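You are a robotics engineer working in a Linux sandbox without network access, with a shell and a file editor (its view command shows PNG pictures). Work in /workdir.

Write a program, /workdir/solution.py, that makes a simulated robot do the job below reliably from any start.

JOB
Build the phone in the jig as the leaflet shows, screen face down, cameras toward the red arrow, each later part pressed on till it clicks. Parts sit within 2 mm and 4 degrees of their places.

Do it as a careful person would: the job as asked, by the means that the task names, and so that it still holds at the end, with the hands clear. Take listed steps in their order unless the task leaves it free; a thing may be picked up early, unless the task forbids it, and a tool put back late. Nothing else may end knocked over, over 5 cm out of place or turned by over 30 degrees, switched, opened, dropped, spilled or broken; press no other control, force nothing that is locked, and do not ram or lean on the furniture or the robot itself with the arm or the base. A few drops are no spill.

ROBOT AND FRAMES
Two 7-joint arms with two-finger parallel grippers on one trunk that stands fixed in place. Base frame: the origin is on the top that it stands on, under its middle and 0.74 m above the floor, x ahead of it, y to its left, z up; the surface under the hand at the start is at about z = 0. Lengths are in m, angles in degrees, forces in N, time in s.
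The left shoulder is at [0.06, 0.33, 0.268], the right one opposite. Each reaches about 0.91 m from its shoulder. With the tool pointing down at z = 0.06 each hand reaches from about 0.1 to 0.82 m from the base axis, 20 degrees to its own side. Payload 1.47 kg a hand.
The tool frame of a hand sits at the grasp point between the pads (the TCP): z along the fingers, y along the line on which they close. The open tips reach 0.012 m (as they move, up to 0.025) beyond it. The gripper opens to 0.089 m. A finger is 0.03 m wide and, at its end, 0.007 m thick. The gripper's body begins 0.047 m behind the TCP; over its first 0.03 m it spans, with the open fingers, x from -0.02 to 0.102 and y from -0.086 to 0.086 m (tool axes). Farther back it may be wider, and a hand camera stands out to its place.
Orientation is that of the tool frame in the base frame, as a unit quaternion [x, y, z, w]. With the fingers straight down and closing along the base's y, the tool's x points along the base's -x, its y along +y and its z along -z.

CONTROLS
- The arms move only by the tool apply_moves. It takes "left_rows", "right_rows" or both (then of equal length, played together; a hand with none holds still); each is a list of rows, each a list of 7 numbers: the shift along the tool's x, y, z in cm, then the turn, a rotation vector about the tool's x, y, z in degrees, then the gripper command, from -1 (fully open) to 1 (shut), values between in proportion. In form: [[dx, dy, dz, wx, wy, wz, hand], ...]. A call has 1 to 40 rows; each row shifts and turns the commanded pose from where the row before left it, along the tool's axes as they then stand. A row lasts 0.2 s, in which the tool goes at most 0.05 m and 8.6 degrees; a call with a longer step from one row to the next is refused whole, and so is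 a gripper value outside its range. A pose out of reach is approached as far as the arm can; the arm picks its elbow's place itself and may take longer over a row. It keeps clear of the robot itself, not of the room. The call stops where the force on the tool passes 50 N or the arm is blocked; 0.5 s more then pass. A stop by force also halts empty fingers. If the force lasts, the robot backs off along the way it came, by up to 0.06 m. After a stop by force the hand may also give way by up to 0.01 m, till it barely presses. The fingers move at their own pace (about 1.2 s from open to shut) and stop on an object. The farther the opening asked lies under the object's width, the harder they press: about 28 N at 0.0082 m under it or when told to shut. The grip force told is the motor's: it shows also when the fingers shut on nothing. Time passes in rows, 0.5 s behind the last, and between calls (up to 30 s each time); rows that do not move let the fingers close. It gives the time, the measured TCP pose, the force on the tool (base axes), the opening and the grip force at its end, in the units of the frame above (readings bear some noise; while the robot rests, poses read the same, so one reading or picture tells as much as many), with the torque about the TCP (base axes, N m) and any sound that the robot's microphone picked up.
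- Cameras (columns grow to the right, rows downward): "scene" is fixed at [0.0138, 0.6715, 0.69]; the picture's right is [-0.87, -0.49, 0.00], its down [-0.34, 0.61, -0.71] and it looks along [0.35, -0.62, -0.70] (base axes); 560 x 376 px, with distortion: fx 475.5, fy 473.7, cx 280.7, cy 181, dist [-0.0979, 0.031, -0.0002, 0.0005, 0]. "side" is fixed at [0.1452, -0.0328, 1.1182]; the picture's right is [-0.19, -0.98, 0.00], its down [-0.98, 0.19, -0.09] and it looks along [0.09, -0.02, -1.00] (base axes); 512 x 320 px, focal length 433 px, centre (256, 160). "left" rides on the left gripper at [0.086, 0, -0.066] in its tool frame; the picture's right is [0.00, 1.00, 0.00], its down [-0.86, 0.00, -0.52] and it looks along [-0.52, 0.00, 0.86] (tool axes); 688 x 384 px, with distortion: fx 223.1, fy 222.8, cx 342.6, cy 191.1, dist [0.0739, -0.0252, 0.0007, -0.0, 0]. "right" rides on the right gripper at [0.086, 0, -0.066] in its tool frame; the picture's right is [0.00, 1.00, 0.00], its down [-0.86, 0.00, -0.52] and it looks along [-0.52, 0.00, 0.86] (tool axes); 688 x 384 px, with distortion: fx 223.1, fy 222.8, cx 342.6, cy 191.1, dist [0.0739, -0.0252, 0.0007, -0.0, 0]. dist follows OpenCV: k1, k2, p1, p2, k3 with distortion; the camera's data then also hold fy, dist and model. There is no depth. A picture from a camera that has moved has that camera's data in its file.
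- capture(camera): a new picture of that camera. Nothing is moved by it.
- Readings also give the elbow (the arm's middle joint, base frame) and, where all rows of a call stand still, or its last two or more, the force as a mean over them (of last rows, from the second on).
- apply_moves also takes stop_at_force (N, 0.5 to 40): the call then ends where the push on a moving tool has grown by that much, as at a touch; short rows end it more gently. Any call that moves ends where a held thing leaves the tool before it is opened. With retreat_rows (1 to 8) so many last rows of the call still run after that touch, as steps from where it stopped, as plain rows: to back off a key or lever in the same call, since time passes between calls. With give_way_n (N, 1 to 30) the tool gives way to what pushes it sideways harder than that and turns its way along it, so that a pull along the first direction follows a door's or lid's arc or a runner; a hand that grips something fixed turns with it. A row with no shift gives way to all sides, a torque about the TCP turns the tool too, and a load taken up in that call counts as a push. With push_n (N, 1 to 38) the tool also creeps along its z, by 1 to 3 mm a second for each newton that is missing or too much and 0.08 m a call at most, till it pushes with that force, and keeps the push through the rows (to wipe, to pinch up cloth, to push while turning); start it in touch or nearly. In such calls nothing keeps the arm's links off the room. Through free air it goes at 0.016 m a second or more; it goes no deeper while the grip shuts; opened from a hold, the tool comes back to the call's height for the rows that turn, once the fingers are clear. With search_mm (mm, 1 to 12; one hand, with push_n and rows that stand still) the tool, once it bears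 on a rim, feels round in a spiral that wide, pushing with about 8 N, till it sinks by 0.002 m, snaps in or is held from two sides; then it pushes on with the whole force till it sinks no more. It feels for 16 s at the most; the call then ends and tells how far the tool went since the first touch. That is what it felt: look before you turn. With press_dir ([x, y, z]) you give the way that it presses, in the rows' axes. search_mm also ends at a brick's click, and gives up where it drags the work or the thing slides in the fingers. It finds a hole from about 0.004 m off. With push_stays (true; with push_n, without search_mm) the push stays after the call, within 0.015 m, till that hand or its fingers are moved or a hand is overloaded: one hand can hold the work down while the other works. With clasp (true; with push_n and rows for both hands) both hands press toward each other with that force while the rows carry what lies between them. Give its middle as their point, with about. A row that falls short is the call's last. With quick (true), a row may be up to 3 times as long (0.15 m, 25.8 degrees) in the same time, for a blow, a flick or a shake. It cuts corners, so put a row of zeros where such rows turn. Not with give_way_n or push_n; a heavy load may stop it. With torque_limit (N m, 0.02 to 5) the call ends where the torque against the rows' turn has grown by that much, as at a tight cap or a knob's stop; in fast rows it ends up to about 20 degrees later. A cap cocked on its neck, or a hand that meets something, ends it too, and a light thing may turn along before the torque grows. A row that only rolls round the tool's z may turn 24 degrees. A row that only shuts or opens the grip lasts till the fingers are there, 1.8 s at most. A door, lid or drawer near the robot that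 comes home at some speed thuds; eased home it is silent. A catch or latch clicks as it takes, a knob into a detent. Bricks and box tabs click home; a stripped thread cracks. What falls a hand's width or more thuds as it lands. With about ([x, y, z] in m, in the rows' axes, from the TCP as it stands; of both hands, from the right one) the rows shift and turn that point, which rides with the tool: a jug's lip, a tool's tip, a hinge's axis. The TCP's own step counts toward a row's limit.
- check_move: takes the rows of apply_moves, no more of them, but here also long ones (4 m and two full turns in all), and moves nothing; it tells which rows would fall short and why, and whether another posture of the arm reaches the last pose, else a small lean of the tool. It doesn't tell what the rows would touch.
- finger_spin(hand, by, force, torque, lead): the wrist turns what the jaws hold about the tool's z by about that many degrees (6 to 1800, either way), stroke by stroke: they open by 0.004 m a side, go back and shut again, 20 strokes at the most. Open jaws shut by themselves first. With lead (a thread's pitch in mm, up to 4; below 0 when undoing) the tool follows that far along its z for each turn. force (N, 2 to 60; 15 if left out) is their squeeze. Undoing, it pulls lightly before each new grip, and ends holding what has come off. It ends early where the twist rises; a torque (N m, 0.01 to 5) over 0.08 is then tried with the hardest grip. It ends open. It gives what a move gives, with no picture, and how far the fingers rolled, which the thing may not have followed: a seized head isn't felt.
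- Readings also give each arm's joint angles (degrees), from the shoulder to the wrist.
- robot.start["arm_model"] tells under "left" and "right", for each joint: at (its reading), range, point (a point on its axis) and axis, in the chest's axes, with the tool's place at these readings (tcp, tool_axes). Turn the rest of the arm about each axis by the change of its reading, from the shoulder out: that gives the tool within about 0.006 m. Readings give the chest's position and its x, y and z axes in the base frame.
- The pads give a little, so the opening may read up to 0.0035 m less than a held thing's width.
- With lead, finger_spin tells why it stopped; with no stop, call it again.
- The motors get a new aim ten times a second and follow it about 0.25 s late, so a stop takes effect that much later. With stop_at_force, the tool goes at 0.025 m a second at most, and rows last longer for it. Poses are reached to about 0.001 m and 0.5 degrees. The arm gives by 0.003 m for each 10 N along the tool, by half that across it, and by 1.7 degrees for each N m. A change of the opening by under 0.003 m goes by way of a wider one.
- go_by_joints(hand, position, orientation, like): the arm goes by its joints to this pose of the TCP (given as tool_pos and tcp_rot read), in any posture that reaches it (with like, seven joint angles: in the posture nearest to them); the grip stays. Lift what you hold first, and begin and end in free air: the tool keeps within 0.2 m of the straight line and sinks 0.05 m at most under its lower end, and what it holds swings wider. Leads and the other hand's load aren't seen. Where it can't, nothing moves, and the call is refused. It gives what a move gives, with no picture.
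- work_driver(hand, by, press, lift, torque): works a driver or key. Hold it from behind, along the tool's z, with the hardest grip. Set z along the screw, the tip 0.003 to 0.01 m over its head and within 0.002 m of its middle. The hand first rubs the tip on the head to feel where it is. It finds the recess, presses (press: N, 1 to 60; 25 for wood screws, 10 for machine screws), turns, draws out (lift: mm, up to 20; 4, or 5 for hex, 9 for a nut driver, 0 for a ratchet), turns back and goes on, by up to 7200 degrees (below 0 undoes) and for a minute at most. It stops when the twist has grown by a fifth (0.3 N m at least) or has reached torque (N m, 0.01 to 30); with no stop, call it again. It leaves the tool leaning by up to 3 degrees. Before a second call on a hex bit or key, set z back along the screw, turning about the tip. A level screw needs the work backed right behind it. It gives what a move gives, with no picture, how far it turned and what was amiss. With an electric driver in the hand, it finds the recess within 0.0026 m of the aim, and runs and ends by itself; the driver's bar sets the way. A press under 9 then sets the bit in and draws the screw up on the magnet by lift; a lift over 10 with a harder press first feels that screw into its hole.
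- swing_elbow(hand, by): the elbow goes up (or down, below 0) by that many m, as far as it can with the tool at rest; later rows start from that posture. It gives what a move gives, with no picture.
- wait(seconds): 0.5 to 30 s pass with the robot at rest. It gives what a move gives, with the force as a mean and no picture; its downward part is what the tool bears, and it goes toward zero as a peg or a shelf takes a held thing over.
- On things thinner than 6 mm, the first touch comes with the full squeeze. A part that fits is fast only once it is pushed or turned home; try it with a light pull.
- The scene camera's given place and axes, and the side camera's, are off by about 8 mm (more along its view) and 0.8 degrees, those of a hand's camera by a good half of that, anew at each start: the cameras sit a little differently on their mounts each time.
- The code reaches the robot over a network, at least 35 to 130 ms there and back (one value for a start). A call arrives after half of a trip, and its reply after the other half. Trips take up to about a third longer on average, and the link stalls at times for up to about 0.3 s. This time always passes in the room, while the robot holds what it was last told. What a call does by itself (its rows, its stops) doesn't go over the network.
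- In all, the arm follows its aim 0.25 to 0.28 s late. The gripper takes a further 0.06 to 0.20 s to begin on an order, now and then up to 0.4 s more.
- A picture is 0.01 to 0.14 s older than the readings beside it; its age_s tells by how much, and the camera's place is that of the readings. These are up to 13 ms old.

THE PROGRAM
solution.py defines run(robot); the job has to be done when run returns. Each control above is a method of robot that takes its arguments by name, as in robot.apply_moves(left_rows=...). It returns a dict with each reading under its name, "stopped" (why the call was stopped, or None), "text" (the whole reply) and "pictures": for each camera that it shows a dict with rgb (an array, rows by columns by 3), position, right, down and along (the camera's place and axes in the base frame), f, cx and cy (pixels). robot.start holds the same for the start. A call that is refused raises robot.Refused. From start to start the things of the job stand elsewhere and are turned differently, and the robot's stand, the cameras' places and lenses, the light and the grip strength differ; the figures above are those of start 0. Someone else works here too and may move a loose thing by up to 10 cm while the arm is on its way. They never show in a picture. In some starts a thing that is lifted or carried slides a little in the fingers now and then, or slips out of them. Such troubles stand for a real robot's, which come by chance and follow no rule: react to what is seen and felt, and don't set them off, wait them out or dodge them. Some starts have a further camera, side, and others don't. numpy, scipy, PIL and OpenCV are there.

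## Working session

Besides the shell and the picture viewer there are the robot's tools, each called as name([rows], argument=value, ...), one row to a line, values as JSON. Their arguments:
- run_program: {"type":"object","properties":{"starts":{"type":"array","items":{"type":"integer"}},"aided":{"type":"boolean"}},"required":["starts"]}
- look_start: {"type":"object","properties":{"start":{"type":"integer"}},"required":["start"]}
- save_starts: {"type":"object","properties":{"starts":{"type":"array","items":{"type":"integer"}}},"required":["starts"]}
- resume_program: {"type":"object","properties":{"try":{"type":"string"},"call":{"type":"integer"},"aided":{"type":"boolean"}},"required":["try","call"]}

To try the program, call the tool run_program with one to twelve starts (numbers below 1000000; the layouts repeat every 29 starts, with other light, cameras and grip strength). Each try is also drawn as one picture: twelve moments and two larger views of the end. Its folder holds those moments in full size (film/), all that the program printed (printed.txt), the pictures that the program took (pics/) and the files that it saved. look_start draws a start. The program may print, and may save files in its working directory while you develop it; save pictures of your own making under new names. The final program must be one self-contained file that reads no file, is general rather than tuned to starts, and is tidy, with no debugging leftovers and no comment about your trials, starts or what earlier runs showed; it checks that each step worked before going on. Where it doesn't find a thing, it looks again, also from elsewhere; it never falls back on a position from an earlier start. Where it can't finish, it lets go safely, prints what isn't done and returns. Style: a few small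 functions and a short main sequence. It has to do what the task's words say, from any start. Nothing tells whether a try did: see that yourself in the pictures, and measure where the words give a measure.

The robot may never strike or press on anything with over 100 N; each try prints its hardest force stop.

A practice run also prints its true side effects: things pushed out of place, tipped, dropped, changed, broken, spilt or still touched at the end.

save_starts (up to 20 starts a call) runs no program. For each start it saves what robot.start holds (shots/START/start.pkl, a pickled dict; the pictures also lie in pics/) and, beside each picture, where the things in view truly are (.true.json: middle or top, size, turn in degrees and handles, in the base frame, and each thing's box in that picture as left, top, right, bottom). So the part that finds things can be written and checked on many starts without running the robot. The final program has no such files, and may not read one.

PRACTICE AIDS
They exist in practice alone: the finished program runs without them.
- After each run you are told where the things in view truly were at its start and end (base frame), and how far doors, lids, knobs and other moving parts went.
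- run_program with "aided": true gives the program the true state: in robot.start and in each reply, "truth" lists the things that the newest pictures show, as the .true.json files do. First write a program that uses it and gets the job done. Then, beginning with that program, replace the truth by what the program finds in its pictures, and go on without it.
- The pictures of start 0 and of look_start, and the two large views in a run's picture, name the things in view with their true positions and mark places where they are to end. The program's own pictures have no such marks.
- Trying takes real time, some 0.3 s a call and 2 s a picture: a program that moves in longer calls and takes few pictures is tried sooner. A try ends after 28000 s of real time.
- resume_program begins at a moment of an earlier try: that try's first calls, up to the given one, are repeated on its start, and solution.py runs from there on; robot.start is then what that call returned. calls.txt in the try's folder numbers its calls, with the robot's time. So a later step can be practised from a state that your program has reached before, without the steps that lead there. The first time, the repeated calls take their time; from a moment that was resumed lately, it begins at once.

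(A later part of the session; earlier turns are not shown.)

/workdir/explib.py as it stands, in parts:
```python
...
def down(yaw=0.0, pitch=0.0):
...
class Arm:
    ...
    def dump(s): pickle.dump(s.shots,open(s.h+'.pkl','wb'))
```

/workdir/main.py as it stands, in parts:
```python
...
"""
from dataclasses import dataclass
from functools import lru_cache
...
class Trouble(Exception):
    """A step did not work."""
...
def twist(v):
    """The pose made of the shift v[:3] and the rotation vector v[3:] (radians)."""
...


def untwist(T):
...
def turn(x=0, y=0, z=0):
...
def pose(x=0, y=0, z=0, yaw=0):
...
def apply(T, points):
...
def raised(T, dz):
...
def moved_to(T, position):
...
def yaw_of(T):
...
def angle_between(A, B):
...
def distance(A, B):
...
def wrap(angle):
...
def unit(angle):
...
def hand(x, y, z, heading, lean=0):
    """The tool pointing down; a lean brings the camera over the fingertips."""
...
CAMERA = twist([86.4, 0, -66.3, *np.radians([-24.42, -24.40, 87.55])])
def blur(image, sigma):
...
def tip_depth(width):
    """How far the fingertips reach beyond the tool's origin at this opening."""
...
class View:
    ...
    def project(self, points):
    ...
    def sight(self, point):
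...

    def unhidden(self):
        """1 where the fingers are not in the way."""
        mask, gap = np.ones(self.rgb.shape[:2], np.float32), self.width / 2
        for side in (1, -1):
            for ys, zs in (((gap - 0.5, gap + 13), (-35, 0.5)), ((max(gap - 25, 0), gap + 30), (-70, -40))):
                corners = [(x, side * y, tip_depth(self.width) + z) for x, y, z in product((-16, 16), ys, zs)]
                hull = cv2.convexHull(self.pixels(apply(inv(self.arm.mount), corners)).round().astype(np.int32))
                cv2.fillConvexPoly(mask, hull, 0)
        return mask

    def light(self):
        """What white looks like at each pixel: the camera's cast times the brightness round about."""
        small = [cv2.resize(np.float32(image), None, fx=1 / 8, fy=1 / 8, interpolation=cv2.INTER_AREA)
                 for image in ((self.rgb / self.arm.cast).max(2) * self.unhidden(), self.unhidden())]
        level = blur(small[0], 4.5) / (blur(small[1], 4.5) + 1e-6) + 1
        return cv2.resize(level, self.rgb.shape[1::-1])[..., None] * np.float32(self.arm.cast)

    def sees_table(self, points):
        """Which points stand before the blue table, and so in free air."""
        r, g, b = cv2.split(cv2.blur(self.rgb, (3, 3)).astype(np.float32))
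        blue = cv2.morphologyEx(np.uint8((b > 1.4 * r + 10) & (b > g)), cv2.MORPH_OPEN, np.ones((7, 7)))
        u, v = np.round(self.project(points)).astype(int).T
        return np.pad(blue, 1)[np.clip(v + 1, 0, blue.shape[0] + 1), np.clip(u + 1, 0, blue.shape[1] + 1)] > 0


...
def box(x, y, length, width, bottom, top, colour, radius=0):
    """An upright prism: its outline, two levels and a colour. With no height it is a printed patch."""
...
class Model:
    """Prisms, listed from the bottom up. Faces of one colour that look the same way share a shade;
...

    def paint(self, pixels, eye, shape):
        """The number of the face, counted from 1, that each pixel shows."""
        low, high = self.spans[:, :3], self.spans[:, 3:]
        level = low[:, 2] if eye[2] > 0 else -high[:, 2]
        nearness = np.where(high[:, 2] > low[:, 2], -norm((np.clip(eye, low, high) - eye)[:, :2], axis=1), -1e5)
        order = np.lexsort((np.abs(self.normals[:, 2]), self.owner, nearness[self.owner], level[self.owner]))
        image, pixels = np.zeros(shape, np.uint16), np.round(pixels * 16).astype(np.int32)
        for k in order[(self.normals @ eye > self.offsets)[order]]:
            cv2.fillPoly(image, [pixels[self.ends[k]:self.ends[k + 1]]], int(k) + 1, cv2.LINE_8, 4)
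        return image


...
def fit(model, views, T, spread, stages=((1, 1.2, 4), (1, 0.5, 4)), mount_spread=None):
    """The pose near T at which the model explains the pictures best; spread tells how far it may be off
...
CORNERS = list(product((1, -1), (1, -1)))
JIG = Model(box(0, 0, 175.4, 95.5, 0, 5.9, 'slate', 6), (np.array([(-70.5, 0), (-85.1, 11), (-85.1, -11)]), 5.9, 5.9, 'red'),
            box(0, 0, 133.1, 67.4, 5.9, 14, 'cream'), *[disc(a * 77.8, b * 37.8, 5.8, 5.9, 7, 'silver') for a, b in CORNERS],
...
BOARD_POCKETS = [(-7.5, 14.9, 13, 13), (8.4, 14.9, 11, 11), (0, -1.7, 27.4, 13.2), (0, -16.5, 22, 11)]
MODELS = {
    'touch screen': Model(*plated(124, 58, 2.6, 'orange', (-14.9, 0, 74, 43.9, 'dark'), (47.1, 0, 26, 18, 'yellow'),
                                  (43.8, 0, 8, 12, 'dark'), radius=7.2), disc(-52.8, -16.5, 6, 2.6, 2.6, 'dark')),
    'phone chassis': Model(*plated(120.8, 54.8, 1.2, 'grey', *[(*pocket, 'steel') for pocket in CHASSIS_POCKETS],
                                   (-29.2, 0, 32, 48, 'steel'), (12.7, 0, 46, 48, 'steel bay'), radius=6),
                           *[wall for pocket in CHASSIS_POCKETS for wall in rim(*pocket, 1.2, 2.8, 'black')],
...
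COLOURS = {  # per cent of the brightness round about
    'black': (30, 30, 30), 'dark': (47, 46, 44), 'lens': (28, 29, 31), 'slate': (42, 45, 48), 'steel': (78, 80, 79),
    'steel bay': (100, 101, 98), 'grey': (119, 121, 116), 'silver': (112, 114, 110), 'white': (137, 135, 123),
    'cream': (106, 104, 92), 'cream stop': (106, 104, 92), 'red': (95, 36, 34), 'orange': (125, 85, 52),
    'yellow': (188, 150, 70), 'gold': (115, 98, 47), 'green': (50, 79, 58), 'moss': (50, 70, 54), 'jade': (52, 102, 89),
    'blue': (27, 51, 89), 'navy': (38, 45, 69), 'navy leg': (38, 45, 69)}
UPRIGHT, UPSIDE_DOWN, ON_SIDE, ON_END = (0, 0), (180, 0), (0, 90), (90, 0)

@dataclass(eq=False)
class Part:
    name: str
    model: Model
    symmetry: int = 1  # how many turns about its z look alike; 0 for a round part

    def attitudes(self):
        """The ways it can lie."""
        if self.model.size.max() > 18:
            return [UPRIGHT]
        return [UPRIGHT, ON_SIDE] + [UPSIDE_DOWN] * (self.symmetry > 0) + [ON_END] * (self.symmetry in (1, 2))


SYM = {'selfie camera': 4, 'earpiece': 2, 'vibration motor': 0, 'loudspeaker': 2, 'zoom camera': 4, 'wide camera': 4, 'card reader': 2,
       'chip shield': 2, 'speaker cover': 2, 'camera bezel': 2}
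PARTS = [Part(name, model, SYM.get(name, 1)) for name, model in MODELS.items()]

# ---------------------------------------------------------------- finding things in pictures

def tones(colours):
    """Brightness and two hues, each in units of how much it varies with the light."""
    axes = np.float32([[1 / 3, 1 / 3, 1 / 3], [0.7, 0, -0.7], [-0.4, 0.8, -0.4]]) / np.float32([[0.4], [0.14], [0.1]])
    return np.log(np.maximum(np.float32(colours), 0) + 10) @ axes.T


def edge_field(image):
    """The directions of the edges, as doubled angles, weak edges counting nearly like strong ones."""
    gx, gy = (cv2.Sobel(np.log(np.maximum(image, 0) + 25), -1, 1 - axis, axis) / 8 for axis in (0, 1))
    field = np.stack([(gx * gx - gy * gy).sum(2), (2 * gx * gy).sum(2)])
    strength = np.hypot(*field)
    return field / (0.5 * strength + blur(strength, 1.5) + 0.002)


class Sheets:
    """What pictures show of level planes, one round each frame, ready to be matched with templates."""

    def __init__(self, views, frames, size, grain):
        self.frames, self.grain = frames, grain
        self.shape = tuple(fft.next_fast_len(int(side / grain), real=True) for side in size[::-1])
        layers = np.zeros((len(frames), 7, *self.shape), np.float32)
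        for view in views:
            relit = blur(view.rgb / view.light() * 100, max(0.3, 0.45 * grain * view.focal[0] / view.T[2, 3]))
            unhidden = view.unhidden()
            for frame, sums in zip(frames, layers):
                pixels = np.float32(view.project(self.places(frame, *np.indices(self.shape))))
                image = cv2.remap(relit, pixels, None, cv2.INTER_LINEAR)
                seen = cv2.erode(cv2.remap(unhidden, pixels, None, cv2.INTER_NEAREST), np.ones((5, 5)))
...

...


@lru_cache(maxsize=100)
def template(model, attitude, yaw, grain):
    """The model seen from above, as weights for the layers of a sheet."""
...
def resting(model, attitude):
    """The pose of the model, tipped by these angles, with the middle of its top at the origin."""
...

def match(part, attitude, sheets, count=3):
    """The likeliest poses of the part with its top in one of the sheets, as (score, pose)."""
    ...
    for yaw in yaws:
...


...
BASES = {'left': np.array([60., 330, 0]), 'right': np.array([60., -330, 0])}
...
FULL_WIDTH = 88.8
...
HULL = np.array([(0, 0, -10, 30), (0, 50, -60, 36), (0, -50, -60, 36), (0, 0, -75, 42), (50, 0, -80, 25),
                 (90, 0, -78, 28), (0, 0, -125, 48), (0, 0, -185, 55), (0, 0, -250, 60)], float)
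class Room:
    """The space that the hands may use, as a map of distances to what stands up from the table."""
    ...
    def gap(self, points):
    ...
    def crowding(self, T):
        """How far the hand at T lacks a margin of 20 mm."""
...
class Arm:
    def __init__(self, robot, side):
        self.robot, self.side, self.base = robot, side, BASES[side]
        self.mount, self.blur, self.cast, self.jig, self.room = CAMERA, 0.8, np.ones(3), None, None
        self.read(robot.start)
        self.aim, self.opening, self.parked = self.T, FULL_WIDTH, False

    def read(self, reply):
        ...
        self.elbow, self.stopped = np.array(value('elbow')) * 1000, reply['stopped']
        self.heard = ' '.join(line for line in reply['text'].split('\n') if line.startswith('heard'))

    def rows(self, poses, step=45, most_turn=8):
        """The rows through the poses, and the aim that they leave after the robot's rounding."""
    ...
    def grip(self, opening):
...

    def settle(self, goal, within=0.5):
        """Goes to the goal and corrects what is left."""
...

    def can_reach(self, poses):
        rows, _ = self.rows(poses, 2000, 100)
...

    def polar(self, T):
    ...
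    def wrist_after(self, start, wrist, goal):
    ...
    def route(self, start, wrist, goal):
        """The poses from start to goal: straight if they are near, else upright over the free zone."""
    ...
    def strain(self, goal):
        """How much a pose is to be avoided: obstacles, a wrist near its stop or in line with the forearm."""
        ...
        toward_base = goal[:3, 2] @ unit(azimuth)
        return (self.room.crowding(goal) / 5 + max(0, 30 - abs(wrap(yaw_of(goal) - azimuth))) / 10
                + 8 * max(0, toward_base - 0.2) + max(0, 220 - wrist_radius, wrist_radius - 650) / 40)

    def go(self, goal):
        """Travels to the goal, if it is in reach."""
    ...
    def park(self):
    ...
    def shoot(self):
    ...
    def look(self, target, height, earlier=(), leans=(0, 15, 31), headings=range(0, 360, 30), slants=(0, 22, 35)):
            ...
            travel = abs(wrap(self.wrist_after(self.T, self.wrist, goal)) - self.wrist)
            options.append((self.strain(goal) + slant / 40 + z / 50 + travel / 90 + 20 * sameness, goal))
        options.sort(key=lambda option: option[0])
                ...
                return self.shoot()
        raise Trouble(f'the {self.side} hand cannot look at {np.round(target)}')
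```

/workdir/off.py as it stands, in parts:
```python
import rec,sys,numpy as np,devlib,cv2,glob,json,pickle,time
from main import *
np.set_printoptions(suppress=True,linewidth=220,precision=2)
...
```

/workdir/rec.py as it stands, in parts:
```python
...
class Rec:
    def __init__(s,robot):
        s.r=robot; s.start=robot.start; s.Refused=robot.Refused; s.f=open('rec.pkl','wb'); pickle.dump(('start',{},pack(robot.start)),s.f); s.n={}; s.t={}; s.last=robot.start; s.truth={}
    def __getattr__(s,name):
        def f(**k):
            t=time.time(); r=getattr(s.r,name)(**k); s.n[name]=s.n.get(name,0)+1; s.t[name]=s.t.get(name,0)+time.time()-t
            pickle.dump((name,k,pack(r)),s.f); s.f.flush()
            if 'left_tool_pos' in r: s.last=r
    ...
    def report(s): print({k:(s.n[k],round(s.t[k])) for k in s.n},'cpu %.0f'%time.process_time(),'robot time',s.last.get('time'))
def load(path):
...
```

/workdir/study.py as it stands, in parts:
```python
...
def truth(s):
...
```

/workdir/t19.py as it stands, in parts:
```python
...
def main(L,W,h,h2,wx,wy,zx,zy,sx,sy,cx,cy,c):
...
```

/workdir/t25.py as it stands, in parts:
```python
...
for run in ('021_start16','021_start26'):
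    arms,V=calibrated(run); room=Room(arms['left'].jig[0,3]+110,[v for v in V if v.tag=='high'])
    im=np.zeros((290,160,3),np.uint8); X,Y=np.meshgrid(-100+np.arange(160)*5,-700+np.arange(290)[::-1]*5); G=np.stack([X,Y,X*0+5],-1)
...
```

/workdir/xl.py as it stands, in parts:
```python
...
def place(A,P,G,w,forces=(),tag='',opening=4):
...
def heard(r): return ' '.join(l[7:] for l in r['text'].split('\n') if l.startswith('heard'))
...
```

View /workdir/v/a.png

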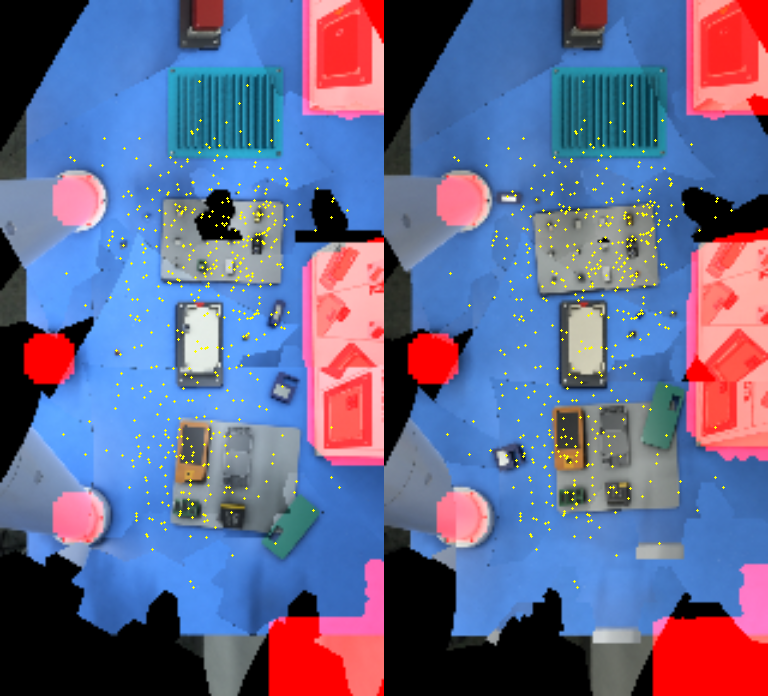

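```bash
cd /workdir; python - <<'EOF'
s=open('src/c_parts.py').read()
a=s.index('@dataclass(eq=False)')
s=s[:a]+'''@dataclass(eq=False)
class Part:
    name: str
    seat: tuple  # where the middle of its underside goes, in the jig's frame
    symmetry: int  # how many turns about its z look alike
    across: int  # 0 if the fingers close along the jig's y as it goes in, 90 if along x
    grip: tuple  # where the finger corners hold it
    waist: float = 0  # its width there, if that is not its whole width

    def __post_init__(self):
        self.model = MODELS[self.name]
        self.length = self.model.size.max()
        self.grain = 1 if self.length < 30 else 1.6 if self.length < 60 else 2.4 if self.length < 150 else 4
        self.attitudes = [UPRIGHT]
        if self.length < 18:
            self.attitudes += [ON_SIDE] + [UPSIDE_DOWN] * (self.symmetry <= 4) + [ON_END] * (self.symmetry < 4)


PARTS = [  # in the order of the leaflet
    Part('touch screen', (0, 0, 14), 1, 0, (0, 0, 0.4)),
    Part('phone chassis', (0, 0, 16.6), 1, 0, (0, 0, -0.9)),
    Part('selfie camera', (-52.9, -16.5, 17.8), 4, 90, (0, 0, 2)),
    Part('earpiece', (-53, 0, 17.8), 2, 90, (0, 0, 1.8)),
    Part('headphone socket', (-52.9, 16.5, 17.8), 1, 90, (0, 0, 2)),
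    Part('port board', (48.8, 0, 17.8), 1, 0, (5, 0, 2), waist=8.2),
    Part('vibration motor', (48.2, -17, 17.8), 12, 90, (0, 0, 1.7)),
    Part('loudspeaker', (48.2, 17.3, 17.8), 2, 90, (0, 0, 2)),
    Part('mainboard', (-29.2, 0, 17.8), 1, 0, (0, 0, 0.4)),
    Part('zoom camera', (-20.8, 14.9, 20.3), 4, 0, (0, 0, 1.7)),
    Part('wide camera', (-36.7, 14.9, 20.3), 4, 0, (0, 0, 1.7)),
    Part('card reader', (-29.2, -16.5, 20.3), 2, 0, (0, 0, 1)),
    Part('chip shield', (-29.2, -1.7, 20.3), 2, 90, (0, 0, 1.1)),
    Part('pouch battery', (12.7, 0, 17.8), 1, 0, (0, 0, 1.5)),
    Part('speaker cover', (48.5, 0, 17.8), 2, 0, (0, 0, 2)),
    Part('board cover', (-35.4, 0, 17.8), 1, 0, (0, 0, 2)),
    Part('back shell', (0, 0, 16.6), 1, 0, (0, 0, 4)),
    Part('camera bezel', (-29.2, 14.9, 27.3), 2, 0, (0, 0, 0.7)),
]
JIG = Part('jig', (0, 0, 0), 1, 0, ())
'''
s=s.replace("JIG = Model(box(0, 0, 175.4","JIG_MODEL = Model(box(0, 0, 175.4").replace("MODELS = {\n","MODELS = {\n    'jig': JIG_MODEL,\n")
open('src/c_parts.py','w').write(s)

s=open('src/b_view.py').read()
s=s.replace('''    def light(self):
''','''    @lru_cache(maxsize=4)
    def light(self):
''').replace('''    def unhidden(self):
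''','''    @lru_cache(maxsize=6)
    def unhidden(self):
''').replace('''    def sees_table(self, points):''','''    @lru_cache(maxsize=6)
    def relit(self, grain):
        """The picture in per cent of the light round about, with no detail finer than the grain."""
        return blur(self.rgb / self.light() * 100, max(0.3, 0.45 * grain * self.focal[0] / self.T[2, 3]))

    def sample(self, points, grain):
        """The colours at a grid of points, and which of them are in sight."""
        pixels = np.float32(self.project(points))
        return (cv2.remap(self.relit(grain), pixels, None, cv2.INTER_LINEAR),
                cv2.erode(cv2.remap(self.unhidden(), pixels, None, cv2.INTER_NEAREST), np.ones((5, 5))))

    def sees_table(self, points):''').replace('''    def paint(self, pixels, eye, shape):''','''    def buries(self, points):
        """How deep each point lies under the top of the model."""
        over = ((points[:, None, :2] > self.spans[:, :2]) & (points[:, None, :2] < self.spans[:, 3:5])).all(2)
        return np.maximum(over * (self.spans[:, 5] - points[:, 2:]), 0).max(1)

    def paint(self, pixels, eye, shape):''')
open('src/b_view.py','w').write(s)

s=open('src/c_search.py').read()
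a=s.index('class Sheets:'); b=s.index('@lru_cache(maxsize=100)')
s=s[:a]+'''def plane(frame, shape, grain):
    """A grid of points round the frame's origin."""
    rows, columns = np.indices(shape)
    return apply(frame, np.stack([columns - shape[1] / 2, rows - shape[0] / 2, 0 * rows], -1) * grain)


def roughness(views, points):
    """How strong an edge most of the pictures show at each point of a grid of about 1 mm."""
    strengths = []
    for view in views:
        image, seen = view.sample(points, 1)
        slopes = [cv2.Sobel(np.log(image + 25), -1, 1 - axis, axis) / 8 for axis in (0, 1)]
        strengths.append(np.ma.masked_array(norm(np.dstack(slopes), axis=2), seen == 0))
    return np.ma.median(np.ma.stack(strengths), axis=0).filled(0)


class Sheet:
    """What pictures show of the level plane round a frame, ready to be matched with templates."""

    def __init__(self, views, frame, size, grain):
        self.frame, self.grain = frame, grain
        self.shape = tuple(fft.next_fast_len(int(side / grain), real=True) for side in size[::-1])
        points, layers = plane(frame, self.shape, grain), 0
        for view in views:
            image, seen = view.sample(points, grain)
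            tone = tones(image).transpose(2, 0, 1)
            layers = layers + seen * np.concatenate([edge_field(image), tone, [(tone ** 2).sum(0), seen]]) / len(views)
        self.spectra = fft.rfft2(layers)

    def pose_at(self, row, column, yaw):
        return self.frame @ pose((column - self.shape[1] / 2) * self.grain, (row - self.shape[0] / 2) * self.grain, 0, yaw)


'''+s[b:]
a=s.index('def match(')
s=s[:a]+'''def match(part, sheets, count):
    """The likeliest poses of the part with its top in one of the sheets, as (score, pose)."""
    model, shape, grain, found = part.model, sheets[0].shape, sheets[0].grain, []
    for attitude in part.attitudes:
        span = 180 if 90 in attitude else 360 / part.symmetry
        yaws = np.linspace(0, span, int(np.radians(span) * norm(model.size[:2]) / (5 * grain)) + 1, endpoint=False)
        best, best_yaw = np.zeros((2, len(sheets), *shape), np.float32)
        for yaw in yaws:
            layers, half = template(model, attitude, yaw, grain)
            spectra = fft.fft(fft.rfft(layers[:, ::-1, ::-1], shape[1]), shape[0], axis=1)
            for sheet, scores, angles in zip(sheets, best, best_yaw):
                products = sheet.spectra * spectra
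                edges, tint = fft.irfft2([products[:2].sum(0), products[2:].sum(0)], shape)
                score = np.roll(edges / (1 + np.maximum(tint, 0) / 5), (-half, -half), (0, 1))
                angles[score > scores] = yaw
                np.maximum(scores, score, out=scores)
        for sheet, scores, angles in zip(sheets, best, best_yaw):
            peaks = np.argwhere((scores == cv2.dilate(scores, np.ones((9, 9)))) & (scores > 0.1))
            for row, column in peaks[np.argsort(-scores[tuple(peaks.T)])[:count]]:
                found.append((scores[row, column] * (1 if attitude == UPRIGHT else 0.72),
                              sheet.pose_at(row, column, angles[row, column]) @ resting(model, attitude)))
    return sorted(found, key=lambda item: -item[0])


def likeness(T, patch):
    """The share of the picture's edges that the painting explains, lessened for wrong colours."""
    light = patch.view.light()[tuple((patch.corner + np.array(patch.usable.shape[::-1]) * patch.step // 2)[::-1])]
    areas, wrong = [1e-6], [np.full(3, 9)]
    for (name, axis, outward), colour, share in zip(patch.model.shades[1:], patch.colours, patch.shares[patch.usable].T):
        if name in COLOURS and T[2, axis] * (2 * outward - 1) > 0.6:
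            areas.append(norm(share))
            wrong.append(tones(100 * colour / light) - tones(COLOURS[name]))
    tint = np.average(np.minimum(np.square(wrong).sum(1), 20), weights=areas)
    return (1 - (np.sum(patch.errors ** 2) + 1) / (np.sum(patch.contrast ** 2) + 1)) / (1 + tint / 20)


def levelled(T):
    """The pose turned by the least angle that makes one of its axes vertical, and that angle."""
    axis = T[:3, np.argmax(np.abs(T[2, :3]))]
    tilt = np.cross(axis * np.sign(axis[2]), [0, 0, 1])
    angle = np.arcsin(min(norm(tilt), 1))
    return moved_to(twist([0, 0, 0, *tilt / (norm(tilt) + 1e-9) * angle]) @ T, T[:3, 3]), np.degrees(angle)


@dataclass
class Sighting:
    part: Part
    T: np.ndarray
    views: list
    score: float

    @property
    def centre(self):
        return apply(self.T, self.part.model.middle)

    @property
    def upright(self):
        return self.T[2, 2] > 0.71


def refined(part, views, T, promise=1):
    """Fits the part to the pictures. A small part that seems to lean only a little lies flat."""
    stages = ((3, 1.5, 6),) * int(part.length > 30) + ((1, 1.2, 5), (1, 0.5, 4))
    T, patches = fit(part.model, views, T, [4, 4, 4, 15, 15, 10], stages)
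    if levelled(T)[1] < 150 / part.length:
        T = levelled(T)[0]
        T, patches = fit(part.model, views, T, [2, 2, 2, *5 * np.abs(T[2, :3]) + 0.01], ((1, 0.5, 3),))
    return Sighting(part, T, views, np.mean([likeness(T, patch) for patch in patches]) * np.sqrt(promise))


def examine(part, views, point):
    """The pose near the point in which the part best suits pictures taken from several sides."""
    grain, side = 0.6 * part.grain, norm(part.model.size[:2]) + 30
    heights = np.arange(3, max(30, point[2] + 10), 2.5 * grain)
    guesses = match(part, [Sheet(views, pose(*point[:2], z), (side, side), grain) for z in heights], 1)
    if not guesses:
        return Sighting(part, pose(*point), views, 0)
    starts = [guesses[0]]
    for score, T in guesses:
        if score > 0.6 * guesses[0][0] and all(abs(T[2, :3] @ other[2, :3]) < 0.5 or T[2, 2] * other[2, 2] < -0.5 for _, other in starts):
            starts.append((score, T))
    tries = [(score, T) for score, T in starts]
    tries += [(score, moved_to(turn(z=180) @ T, 2 * apply(T, part.model.middle) * [1, 1, 0] + T[:3, 3] * [-1, -1, 1]))
              for score, T in starts if abs(T[2, 2]) < 0.5]
    best = max((refined(part, views, T, score) for score, T in tries), key=lambda found: found.score)
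    if best.score < 0.5:
        score, T = next((guess for guess in guesses if guess[1][2, 2] > 0.9), guesses[0])
        tilt, top = min(30, 1000 / part.length), pose(*part.model.middle * [1, 1, 2])
        leaning = [refined(part, views, T @ top @ turn(*tilt * unit(way)) @ inv(top), score) for way in range(0, 360, 60)]
        best = max([best] + leaning, key=lambda found: found.score)
    return best
'''
open('src/c_search.py','w').write(s)

s=open('src/d_arm.py').read()
s=s.replace('''        self.mount, self.blur, self.cast, self.jig, self.room = CAMERA, 0.8, np.ones(3), None, None
''','''        self.mount, self.blur, self.cast, self.jig, self.room = CAMERA, 0.8, np.ones(3), None, room
        self.sounds = []
''').replace("def __init__(self, robot, side):","def __init__(self, robot, side, room):")
s=s.replace('''        self.heard = ' '.join(line for line in reply['text'].split('\\n') if line.startswith('heard'))
''','''        self.sounds += re.findall('snap|pop|click', ' '.join(re.findall('^heard.*', reply['text'], re.M)))
''')
a=s.index('    def settle('); b=s.index('    def can_reach(')
s=s[:a]+'''    def settle(self, goal, sideways, upward):
        """Goes to the goal and corrects what is left, till it is within these bounds."""
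        self.move(goal, goal, step=8)
        for _ in range(8):
            error = goal[:3, 3] - self.T[:3, 3]
            if norm(error[:2]) < sideways and abs(error[2]) < upward:
                break
            aim = pose(*0.6 * error) @ self.aim
            self.move(aim, aim)

    def feel_down(self, depth, step=1):
        """Sinks till it touches something, and tells whether it did."""
        self.move(raised(self.aim, -depth), step=step, stop_at_force=1.5)
        return bool(self.stopped)

    def push_down(self, force, **options):
        self.move(self.aim, self.aim, self.aim, push_n=force, press_dir=(-self.T[2, :3]).tolist(), **options)
        self.aim = self.T

    def rise(self, height):
        self.move(raised(self.aim, min(height, 6)), raised(self.aim, height), step=20)

'''+s[b:]
s=s.replace('''        return (self.room.crowding(goal) / 5 +''','''        return (self.room.crowding(goal) / 3 +''')
s=s.replace('''            options.append((self.strain(goal)''','''            if self.room.crowding(goal) < 15:
                options.append((self.strain(goal)''')
open('src/d_arm.py','w').write(s)
s=open('src/a_geometry.py').read()
s=s.replace("from dataclasses","import re\nfrom dataclasses")
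open('src/a_geometry.py','w').write(s)
EOF
cat > src/e_bench.py <<'EOF'


# ---------------------------------------------------------------- the bench

SURE, LEAST = 0.43, 0.28  # scores of a sighting
MAP_CELL = 5
MAP = plane(pose(330, 40), (250, 140), MAP_CELL)


class Bench:
    """What is known of the work place: the jig, the free table, and where each part may lie."""

    def __init__(self, robot):
        room = Room(300)
        self.arms = [Arm(robot, side, room) for side in BASES]
        self.spots, self.built, self.free = {}, [], None

    def nearest(self, point):
        return sorted(self.arms, key=lambda arm: norm(arm.base - point))

    def use(self, arm):
        for other in self.arms:
            if other is not arm and not other.parked:
                other.park()
        return arm

    def look(self, point, height, *earlier, **options):
        """A picture of the point by the nearer arm that can take it."""
        for extra, arm in product((0, 40, 100), self.nearest(point)):
            if norm(arm.base - point) < 750:
                view = self.use(arm).look(np.array(point, float), height + extra, earlier, **options)
                if view:
                    return view
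        raise Trouble(f'cannot look at {np.round(point)}')

    def seats(self, part, arm):
        return [arm.jig @ pose(*part.seat, yaw) for yaw in np.arange(part.symmetry) * 360 / part.symmetry]

    def standing(self, arm):
        """The jig and what is built in it, as (model, pose)."""
        return [(part.model, self.seats(part, arm)[0]) for part in [JIG] + self.built]

    def waiting(self, but=None):
        """The other loose parts, each with the place where it most likely lies."""
        return [(part, spots[0][1]) for part, spots in self.spots.items() if spots and part is not but and part not in self.built]


def find_jig(bench):
    """Looks over the table from high up for the jig, and for what stands in the way of the arms."""
    for shift in (0, -120):
        views = [bench.look((x + shift, y, 0), 320, leans=(31,))
                 for x, y in ((450, 150), (480, 450), (300, 400), (300, -350), (480, -330), (450, -40))]
        sheets = [Sheet([view], pose(*view.T[:2, 3], 12), (900, 900), JIG.grain) for view in views]
        score, T = match(JIG, sheets, 1)[0]
        note('jig', score, T[:3, 3], yaw_of(T))
        if score > 0.25:
            room = Room(T[0, 3] + 110, views)
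            for arm in bench.arms:
                arm.room, arm.jig = room, moved_to(T, T[:3, 3] * [1, 1, 0])
            return
    raise Trouble('the jig was not found')


def calibrate(bench, arm):
    """Fits the jig's pose and the camera's place on the hand to pictures of the jig from all round."""
    azimuth, spread, mount_spread = arm.polar(arm.jig)[1], [15, 15, 0.01, 0.01, 0.01, 5], [5, 5, 8, 0.6, 0.6, 0.6]
    views = [bench.use(arm).look(apply(arm.jig, [0, 0, 14]), 45, leans=(lean,), headings=azimuth + side + np.array([-20, 0, 20]))
             for side, lean in ((60, 45), (120, 0), (180, -10), (240, 45), (300, 0))]
    views = [view for view in views if view]
    if len(views) < 3:
        raise Trouble(f'the {arm.side} hand cannot look at the jig')
    T = refined(JIG, views[:1], match(JIG, [Sheet(views, raised(arm.jig, 14), (300, 300), JIG.grain)], 1)[0][1]).T
    T, _ = fit(JIG.model, views, pose(*T[:2, 3], 0, yaw_of(T)), spread, ((6, 1.5, 6), (3, 1.2, 4), (2, 1, 3)), mount_spread)

    def misfit(sigma):
        arm.blur = sigma
        return sum(np.log(patch.variance) for patch in fit(JIG.model, views[:3], T, spread, ((1, 0.5, 1),))[1])

    arm.blur = min((0.4, 0.6, 0.8, 1.1, 1.5), key=misfit)
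    arm.jig, patches = fit(JIG.model, views, T, spread, ((1, 0.5, 4),), mount_spread)
    cream = np.median([patch.colours[JIG.model.shades.index(('cream', 2, True)) - 1] for patch in patches], 0) / COLOURS['cream']
    arm.cast = cream / cream.mean()
    note('calibrated', arm.side, len(views), arm.jig[:3, 3], yaw_of(arm.jig), untwist(inv(CAMERA) @ arm.mount)[:3], arm.blur, [likeness(arm.jig, p) for p in patches])
    return views


def scan(part, sheets, count=5):
    """The places in the sheets where the part may lie, as (score, its middle)."""
    spots = []
    for score, T in match(part, sheets, count):
        point = apply(T, part.model.middle)
        if all(norm((point - other)[:2]) > 8 + part.length / 3 for _, other in spots):
            spots.append((score, point))
    return spots


def overview(view, grain):
    return Sheet([view], pose(*view.T[:2, 3], 11, yaw_of(view.tool)), (380, 560), grain)


def survey(bench):
    """Takes pictures till the whole table within reach is seen, and notes where the parts may lie."""
    room, points, views = bench.arms[0].room, MAP.reshape(-1, 3), []
    open_table = lambda places: room.gap(places * [1, 1, 0] + [0, 0, 50]) > 12
    unseen = ((np.min([norm(points - base, axis=1) for base in BASES.values()], 0) < 610) & (points[:, 0] > 20)
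              & (np.abs(points[:, 1] - 40) < 580) & open_table(points)).reshape(MAP.shape[:2])
    table = np.zeros_like(unseen)
    while unseen.sum() > 15 and len(views) < 22:
        own_side = (MAP[..., 1] > 0) == (bench.arms[1].parked)
        wanted = unseen * own_side if (unseen * own_side).sum() > 8 else unseen
        cell = np.unravel_index(np.argmax(blur(np.float32(wanted), 14) * wanted), unseen.shape)
        unseen &= norm(MAP - MAP[cell], axis=2) > 20
        try:
            views.append(bench.look(MAP[cell], 90, leans=(31,)))
        except Trouble:
            continue
        seen = (views[-1].sample(MAP + [0, 0, 8], 1)[1] > 0) & (norm((MAP - views[-1].T[:3, 3])[..., :2], axis=2) < 1.3 * views[-1].T[2, 3])
        table |= seen & views[-1].sees_table(points).reshape(seen.shape)
        unseen &= ~seen
    bench.free = ndimage.distance_transform_edt(np.pad(table, 1))[1:-1, 1:-1] * MAP_CELL
    taken, sheets = [], [None]
    for part in sorted(set(PARTS) - set(bench.built), key=lambda part: -part.length):
        if not sheets[0] or sheets[0].grain != part.grain:
            sheets = [overview(view, part.grain) for view in views]
        spots = [(score * (0.6 if any(norm((point - other)[:2]) < radius for other, radius in taken) else 1), point)
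                 for score, point in scan(part, sheets) if open_table(point[None])[0]]
        bench.spots[part] = sorted(spots, key=lambda spot: -spot[0])[:10]
        taken += [(point, part.model.size[:2].min() / 2 + 2) for _, point in bench.spots[part][:1] if part.length > 17]
    note('survey', len(views), unseen.sum())


def inspect(bench, part, point):
    """Looks closely at a place where the part may lie."""
    height, views = 30 + max(0, part.length - 40) / 2, []
    for _ in range(2 if part.length > 40 else 3):
        views.append(bench.look(point, height, *views, slants=(22, 35)))
        if len(views) == 1:
            side = 2 * part.length + 50
            spots = scan(part, [Sheet(views, pose(*point[:2], point[2] + 2), (side, side), 0.7 * part.grain)], 2)
            point = max(spots, key=lambda spot: spot[0] - norm(spot[1] - point) / 200, default=(0, point))[1]
            continue
        found = examine(part, views, point)
        note('examined', part.name, len(views), found.score, found.centre, yaw_of(found.T), np.degrees(np.arccos(found.T[2, 2])))
        if found.score < 0.2 or found.score > 0.55 and found.upright and levelled(found.T)[1] < 1:
            break
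        point = found.centre
    if found.score > LEAST and (found.score < 0.55 or not found.upright) and is_something_else(bench, found):
        found.score = 0
    return found


def is_something_else(bench, found):
    """Whether another part, lying upright, suits those pictures better."""
    rivals = [part for part in PARTS if part is not found.part and part not in bench.built
              and any(norm((point - found.centre)[:2]) < part.length / 2 + 5 for _, point in bench.spots[part][:2])]
    for part in rivals:
        rival = examine(part, found.views, min((point for _, point in bench.spots[part][:2]), key=lambda p: norm(p - found.centre)))
        covered = part.model.buries(apply(inv(rival.T), [found.centre]) * [1, 1, 0])[0] > 0
        note('rival', part.name, rival.score, covered)
        if covered and rival.upright and rival.score > min(found.score, SURE):
            return True
    return False


def locate(bench, part):
    """Finds the part: at its likeliest place, round about there, at the other places, then all over the table."""
    best = None
    for last_resort in (False, True):
        spots, tried = list(bench.spots[part]), []
        while spots and len(tried) < 7:
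            point = spots.pop(0)[1]
            if any(norm((point - other)[:2]) < 10 for other in tried):
                continue
            tried.append(point)
            try:
                found = inspect(bench, part, point)
                if found.score > SURE:
                    return remember(bench, found)
                best = found if not best or found.score > best.score else best
                if len(tried) == 1:
                    wider = [bench.look(point, 90, leans=(31,))]
                    wider.append(bench.look(point, 90, *wider, leans=(31,), headings=yaw_of(wider[0].tool) + np.arange(90, 271, 30)))
                    near = [(score + 0.1, spot) for score, spot in scan(part, [overview(view, part.grain) for view in wider])
                            if norm(spot - point) < 125]
                    spots = sorted(spots + near, key=lambda spot: -spot[0])
            except Trouble:
                continue
            if best.score > LEAST + 0.07 and len(tried) >= 3:
                break
        if best and best.score > LEAST:
            return remember(bench, best)
        if not last_resort:
            survey(bench)
    raise Trouble(f'the {part.name} was not found')


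def remember(bench, found):
    expect(bench, found.part, found.centre)
    return found


def expect(bench, part, point):
    bench.spots[part] = [(1, point)] + [spot for spot in bench.spots[part] if spot[0] < 1]
EOF
cat > src/f_hands.py <<'EOF'


# ---------------------------------------------------------------- choosing a grip

@dataclass
class Hold:
    """A way to take a part. The frame, given in the part, lies between the finger corners with its z up."""
    frame: np.ndarray
    width: float
    lean: float
    tipping: float = 0  # how far the part is to be tipped over as it is put down

    @property
    def tool(self):
        return self.frame @ hand(0, 0, 0, 0, self.lean) @ pose(15, 0, -tip_depth(self.width))

    @property
    def opening(self):
        return self.width + 7

    def fingers(self):
        """Points on the open fingertips, in the part."""
        ys = np.outer((1, -1), (self.width / 2 + 0.7, self.opening / 2 + 3.5, self.opening / 2 + 8)).ravel()
        outline = [(x, 0) for x in range(-15, 16, 3)] + [(-15, -z) for z in range(3, 22, 3)]
        return apply(self.tool, [(x, y, tip_depth(self.width) + z) for (x, z), y in product(outline, ys)])


def holds(found):
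    """The ways to take the part as it lies."""
    part, T = found.part, found.T
    up = np.round(levelled(T)[0][2, :3])
    ahead = np.array([1, 0, 0] if up[2] else [0, 0, -1])  # a part on its side shows its underside that way
    base = pose(*part.model.middle)
    base[:3, :3] = np.array([ahead, np.cross(up, ahead), up]).T
    size = np.abs(base[:3, :3].T) @ part.model.size
    base = base @ pose(z=-size[2] / 2)
    for angle in range(0, 360, 30 if part.symmetry > 4 and up[2] else 90):
        depth, width = size[:2] if angle % 180 == 0 else size[1::-1]
        if found.upright:
            if width < 70 and not (part.waist and angle % 180):
                yield from (Hold(pose(*part.grip, angle), part.waist or width, lean) for lean in (30, 18, 45))
            continue
        yield Hold(base @ pose(0, 0, size[2] / 2 - 1.2, angle), width, 30)
        if up[2]:
            yield Hold(base @ pose(yaw=angle) @ pose(depth / 2 - 2, 0, 0.5), width, 62, -62 - np.degrees(np.arcsin(min(depth - 2, 10.5) / 30)))
        elif angle == 0:
            yield Hold(base @ pose(depth / 2 + 0.3, 0, min(size[2] - 4.5, size[2] / 2 - 1.2 if part.symmetry > 4 else 99)), width, 3, 57)


def neighbours(bench, found):
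    """The loose parts that lie close to this one."""
    near = [examine(part, found.views, point) for part, point in bench.waiting(but=found.part)
            if norm((point - found.centre)[:2]) < norm(part.model.size[:2]) / 2 + min(found.part.length, 60) / 2 + 14]
    return [other for other in near if other.score > LEAST and norm(other.centre - found.centre) > 4]


def overlap(points, model, T):
    return model.buries(apply(inv(T), points)).max()


def clear_spots(bench, found, radius):
    """Places on the bare table to put the part down."""
    free = bench.free
    for part, point in bench.waiting(but=found.part):
        free = np.minimum(free, norm((MAP - point)[..., :2], axis=2) - part.length / 2)
    reach = np.min([norm(MAP - base, axis=2) for base in BASES.values()], 0)
    merit = np.minimum(free, radius) - norm(MAP - found.centre, axis=2) / 25 - np.abs(reach - 330) / 15
    for _ in range(4):
        spot = MAP[np.unravel_index(np.argmax(merit), merit.shape)]
        merit = merit - 99 * (norm(MAP - spot, axis=2) < 80)
        yield spot


def free_radius(bench, found):
    """How far round the part the table is bare."""
    around = norm((MAP - found.centre)[..., :2], axis=2)
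    return around[(bench.free == 0) & (around > found.part.length + 8)].min()


def on_table(found, hold, spot, heading):
    """The pose of the part as it is let go at the spot."""
    T = pose(yaw=heading) @ turn(y=hold.tipping) @ inv(hold.frame)
    lowest = apply(T, np.vstack([found.part.model.points, hold.fingers()]))[:, 2].min()
    return pose(*(spot - apply(T, found.part.model.middle))[:2], -lowest) @ T


def awkwardness(bench, found, hold, others):
    """What speaks against a hold: things under the fingers, or a hand that comes too near the table."""
    fingers, tool = apply(found.T, hold.fingers()), found.T @ hold.tool
    floor = apply(found.T, found.part.model.points)[:, 2].min()
    things = bench.standing(found.views[0].arm) + [(other.part.model, other.T) for other in others]
    buried = max(floor - fingers[:, 2].min() - 1, *(overlap(fingers, *thing) for thing in things))
    frame = levelled(found.T @ hold.frame)[0]
    strips = [plane(raised(frame, 2) @ pose(-2, side * (hold.opening / 2 + 5)), (8, 14), 1) for side in (1, -1)]
    clutter = max(roughness(found.views, strip)[1:-1, 1:-1].max() for strip in strips)
    headroom = (apply(tool, HULL[1:, :3])[:, 2] - HULL[1:, 3]).min()
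    cramped = headroom < 24 and free_radius(bench, found) < 70
    return 8 * buried + min(20 * clutter, 4) + 20 * cramped + max(0, 12 - headroom) + 10 * tool[2, 1] ** 2 + abs(hold.lean - 30) / 30


def plan(bench, found, others, failed, to_seat):
    """The best move that an arm can make, as (arm, hold, pose of the part at the end, whether that is its seat):
    into the phone, else tipped toward upright or as it is onto the bare table."""
    part, options = found.part, []
    spots = list(clear_spots(bench, found, part.length / 2 + 35 if found.upright else 110))
    for hold in holds(found):
        tool = found.T @ hold.tool
        cost = awkwardness(bench, found, hold, others) + 6 * sum(distance(tool, T) < 8 and angle_between(tool, T) < 20 for T in failed)
        if cost > 16:
            continue
        for rank, arm in enumerate(bench.nearest(found.centre)):
            ends = [(0, seat, True) for seat in bench.seats(part, arm) if to_seat and found.upright
                    and abs(wrap(2 * (yaw_of(inv(arm.jig) @ seat @ hold.frame) - part.across))) < 10]
            for (order, spot), heading in product(enumerate(spots), range(0, 360, 45)) if hold.lean == 30 or hold.tipping else ():
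                end = on_table(found, hold, spot, heading)
                askew = abs(wrap(part.symmetry * (yaw_of(end) - yaw_of(arm.jig)))) / part.symmetry / 30 * found.upright
                ends.append((order + askew + (2 if hold.tipping else 9), end, False))
            start = cost + 2 * rank + arm.strain(tool)
            options += [(start + extra + arm.strain(end @ hold.tool), arm, hold, end, seated) for extra, end, seated in ends]
    options.sort(key=lambda option: option[0])
    out_of_reach = set()
    for cost, arm, hold, end, seated in options:
        if len(out_of_reach) < 25 and (arm, id(hold)) not in out_of_reach:
            take, put = found.T @ hold.tool, end @ hold.tool
            there = arm.route(arm.T, arm.wrist, raised(take, 20)) + [take]
            onward = arm.route(raised(take, 20), wrap(arm.wrist_after(arm.T, arm.wrist, take)), raised(put, 20)) + [put]
            if arm.can_reach(there + onward):
                note('plan', part.name, arm.side, cost, 'lean', hold.lean, hold.tipping, 'headings', yaw_of(take), yaw_of(put), seated, len(out_of_reach))
                return arm, hold, end, seated
            out_of_reach.add((arm, id(hold) if not arm.can_reach(there) else id(end)))
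    return None


# ---------------------------------------------------------------- taking and putting

def holding(arm, hold):
    return arm.squeeze > 4 and abs(arm.width - hold.width) < 2.5


def take(arm, found, hold):
    """Picks the part up and returns the pose of the tool in the part."""
    arm.opening = hold.opening
    if not arm.go(raised(found.T @ hold.tool, found.part.model.size[2] + 12)):
        raise Trouble('the hand did not get to the part')
    found = refined(found.part, found.views + [arm.shoot()], found.T)
    _, (patch,) = fit(found.part.model, found.views[-1:], found.T, [1e-3] * 6, ((1, 0.5, 1),))
    note('before grip', likeness(found.T, patch), found.score, found.centre, truth=found.part.name)
    if likeness(found.T, patch) < 0.15:
        raise Trouble('the part is no longer there')
    goal = found.T @ hold.tool
    top = apply(found.T, found.part.model.points)[:, 2].max() - apply(found.T, hold.frame[:3, 3])[2]
    arm.settle(raised(goal, top + 2), 0.8, 1.5)
    if not arm.feel_down(arm.T[2, 3] - goal[2, 3], step=2):
        arm.settle(goal, 0.8, 0.35)
    elif arm.T[2, 3] > goal[2, 3] + max(1.1, top - 2.2):
        note('blocked', arm.T[:3, 3] - goal[:3, 3])
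        raise Trouble('the fingers met something')
    arm.grip(max(0, hold.width - 5))
    grasp = squared(inv(found.T) @ arm.T, hold)
    note('gripped', arm.T[:3, 3] - goal[:3, 3], arm.width, arm.squeeze, arm.force)
    arm.rise(20)
    if not holding(arm, hold):
        raise Trouble('the grip missed')
    return grasp


def squared(grasp, hold):
    """The pads centre the part and square it to themselves."""
    slip = untwist(inv(hold.tool) @ grasp) * [1, 0, 1, 0, 1, 0]
    return hold.tool @ twist(slip)


def carry(bench, arm, part, hold, grasp, end):
    arrived = arm.go(raised(end @ grasp, part.model.size[2] + 12))
    expect(bench, part, apply(arm.T @ inv(grasp), part.model.middle) * [1, 1, 0] + [0, 0, 8])
    if not arrived or not holding(arm, hold):
        note('carry', arrived, arm.width, arm.squeeze, arm.stopped)
        raise Trouble('the part was lost on the way')


def let_go(arm):
    arm.grip(arm.width + 4)
    arm.rise(12)


def set_down(bench, arm, part, grasp, end):
    arm.move(raised(end @ grasp, 5), step=10)
    arm.feel_down(12, step=1.5)
    note('set down', (arm.T @ inv(grasp))[:3, 3] - end[:3, 3])
    let_go(arm)
    expect(bench, part, apply(end, part.model.middle))


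def insert(arm, part, hold, grasp, seat):
    """Lowers the part into its place, feeling for the pocket, and lets go."""
    held, (patch,) = fit(part.model, [arm.shoot()], arm.T @ inv(grasp), [1.5, 1.5, 0.3, 1, 1, 1])
    seen = squared(inv(held) @ arm.T, hold)
    note('in hand', likeness(held, patch), untwist(inv(arm.T @ inv(grasp)) @ held)[:3], np.degrees(untwist(inv(arm.T @ inv(grasp)) @ held)[3:]), truth=part.name)
    if likeness(held, patch) > 0.3 and distance(inv(seen), inv(grasp)) > 0.8:
        grasp = seen
    goal, height = seat @ grasp, max(3, 0.9 * part.model.size[2], 6 * (part is PARTS[0]))
    arm.settle(raised(goal, height), 0.45, 1)
    arm.sounds.clear()
    arm.feel_down(height + 2)
    note('touch', (inv(seat) @ arm.T @ inv(grasp))[:3, 3], arm.sounds)
    if 'snap' not in arm.sounds:
        arm.push_down(3, search_mm=2)
        note('search', (inv(seat) @ arm.T @ inv(grasp))[:3, 3], arm.sounds, arm.stopped, arm.width)
    let_go(arm)


def press(arm, part, seat):
    """Presses on the middle of the part with the corners of the shut fingers till it clicks."""
    goal = raised(seat, part.model.size[2]) @ pose(yaw=yaw_of(arm.T) - yaw_of(seat)) @ Hold(pose(), 0, 30).tool
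    arm.opening = 0
    arm.move(raised(goal, 12))
    arm.grip(0)
    arm.settle(raised(goal, 3), 1, 1)
    arm.feel_down(8)
    note('press', arm.T[:3, 3] - goal[:3, 3], arm.sounds)
    for force in (3, 5, 8):
        if 'snap' not in arm.sounds:
            arm.push_down(force)
            note('press', force, arm.T[:3, 3] - goal[:3, 3], arm.sounds)
    arm.rise(12)


def check(bench, arm, part, seat):
    """Looks at the part in the phone and tells whether it sits in its place."""
    arm.opening = FULL_WIDTH
    arm.rise(15 + max(0, part.length - 40) / 2)
    arm.grip(FULL_WIDTH)
    T, (patch,) = fit(part.model, [arm.shoot()], seat, [2, 2, 0.05, 0.1, 0.1, 5])
    note('check', likeness(T, patch), (inv(seat) @ T)[:3, 3], yaw_of(inv(seat) @ T), arm.sounds, truth=part.name)
    expect(bench, part, apply(seat, part.model.middle))
    return True


def handle(bench, found, failed, to_seat=True):
    """Makes one move with the part, or with another that is in its way. Tells whether it is now in the phone."""
    part, others = found.part, neighbours(bench, found)
    outline = apply(found.T, part.model.points)
    move = None if any(overlap(outline, other.part.model, other.T) > 3 and other.centre[2] > found.centre[2] + 2 for other in others) \
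        else plan(bench, found, others, failed, to_seat)
    if not move:
        if not others or not to_seat:
            raise Trouble(f'no grip was found for the {part.name}')
        handle(bench, locate(bench, min(others, key=lambda other: norm(other.centre - found.centre)).part), failed, to_seat=False)
        return False
    arm, hold, end, seated = move
    failed.append(found.T @ hold.tool)
    grasp = take(bench.use(arm), found, hold)
    carry(bench, arm, part, hold, grasp, end)
    if not seated:
        set_down(bench, arm, part, grasp, end)
        return False
    insert(arm, part, hold, grasp, end)
    if part is not PARTS[0] and 'snap' not in arm.sounds:
        press(arm, part, end)
    return check(bench, arm, part, end)


def recover(bench):
    """Sets down whatever a hand still holds and lifts it clear."""
    for arm in bench.arms:
        if not arm.parked:
            if arm.squeeze > 4 and arm.width > 3:
                arm.feel_down(arm.T[2, 3] - 20, step=3)
                let_go(arm)
            arm.rise(25)


def install(bench, part):
    failed = []
    for _ in range(8):
        for arm in bench.arms:
            arm.opening = FULL_WIDTH
        try:
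            if handle(bench, locate(bench, part), failed):
                bench.built.append(part)
                return
        except Trouble as trouble:
            note('TROUBLE', trouble)
            recover(bench)
    raise Trouble(f'the {part.name} would not go in')


def prepare(robot):
    bench = Bench(robot)
    find_jig(bench)
    for arm in bench.arms[::-1]:
        calibrate(bench, arm)
    survey(bench)
    return bench
EOF
python - <<'EOF'
s=open('/workdir/src/d_arm.py').read()
s=s.replace("        raise Trouble(f'the {self.side} hand cannot look at {np.round(target)}')","        return None")
open('/workdir/src/d_arm.py','w').write(s)
EOF
cat > build.py <<'EOF'
import glob
src=''.join(open(f).read() for f in sorted(glob.glob('/workdir/src/[a-z]_*.py')))
open('/workdir/main.py','w').write(src+'\n\ndef note(*a,**k): pass\n')
EOF
python build.py
cat > solution.py <<'EOF'
import sys; sys.path.insert(0,'/workdir')
import dev
def run(robot): dev.run(robot)
EOF
cat > dev.py <<'EOF'
import main,rec,time,os,pickle,re,json,traceback,numpy as np
def fmt(a):
    if isinstance(a,(float,np.floating)): return '%.2f'%a
    if isinstance(a,np.ndarray): return '['+' '.join('%.1f'%v for v in a.ravel())+']'
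    if isinstance(a,(list,tuple)): return '['+' '.join(fmt(v) for v in a)+']'
    return str(a)[:90]
def run(robot):
    cfg=json.load(open('/workdir/cfg.json')); robot=rec.Rec(robot); log=open('log.txt','w')
    def note(*a,truth=None):
        t=robot.truth.get(truth); e=' T%s y%s t%s z%s'%(np.round(np.array(t['centre'])*1000).astype(int),t['yaw'],t['tilt'],np.round(np.array(t['foot_top_z'])*1000).astype(int)) if t else ''
        print('%d/%d'%(robot.count,robot.n.get('capture',0)),' '.join(fmt(v) for v in a)+e,file=log,flush=True)
    main.note=note
    def save(b,name):
        for a in b.arms: a.robot=None
        r=b.arms[0].room; g=r.gaps; r.gaps=np.minimum(g,255).astype(np.uint8)
        pickle.dump(b,open('state_%s.pkl'%name,'wb')); r.gaps=g
        for a in b.arms: a.robot=robot
        note('== saved',name,'cpu %.0f'%time.process_time())
    try:
        if robot.start['time']>0:
            b=pickle.load(open('/workdir/runs/'+cfg['state'],'rb')); b.arms[0].room.gaps=b.arms[0].room.gaps.astype(np.float32); P={p.name:p for p in main.PARTS}
            b.spots={P[p.name]:s for p,s in b.spots.items()}; b.built=[P[p.name] for p in b.built]
            for a in b.arms: a.robot=robot; a.read(robot.start)
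        else:
            b=main.prepare(robot); save(b,'0')
        if hasattr(main,'clear_jig') and not b.built: main.clear_jig(b)
        for i,p in enumerate(main.PARTS[:cfg.get('upto',18)]):
            if p not in b.built: main.install(b,p); save(b,str(i+1))
        for a in b.arms: a.park()
    except Exception:
        note('FAILED'); traceback.print_exc(file=log); print(traceback.format_exc()[-300:])
    log.flush(); robot.report()
EOF
sed -i 's/s.last=robot.start; s.truth={}/s.last=robot.start; s.truth={}; s.count=0/; s/            pickle.dump((name,k,pack(r)),s.f); s.f.flush()/            pickle.dump((name,k,pack(r)),s.f); s.f.flush(); s.count+=1/' rec.py
echo '{"upto":18}' > cfg.json; head -5 runs/021_start1/calls.txt; grep -c . runs/021_start1/calls.txt; grep -c check runs/021_start1/calls.txt; python -c "import main"; df -h /workdir | tail -1; du -sh runs
```

```text
1 1.0 s check_move
2 9.6 s apply_moves
3 12.8 s apply_moves
4 14.2 s swing_elbow
5 14.3 s check_move
175
54
/dev/vda        252G  2.5G   79G   4% /
967M	runs
```

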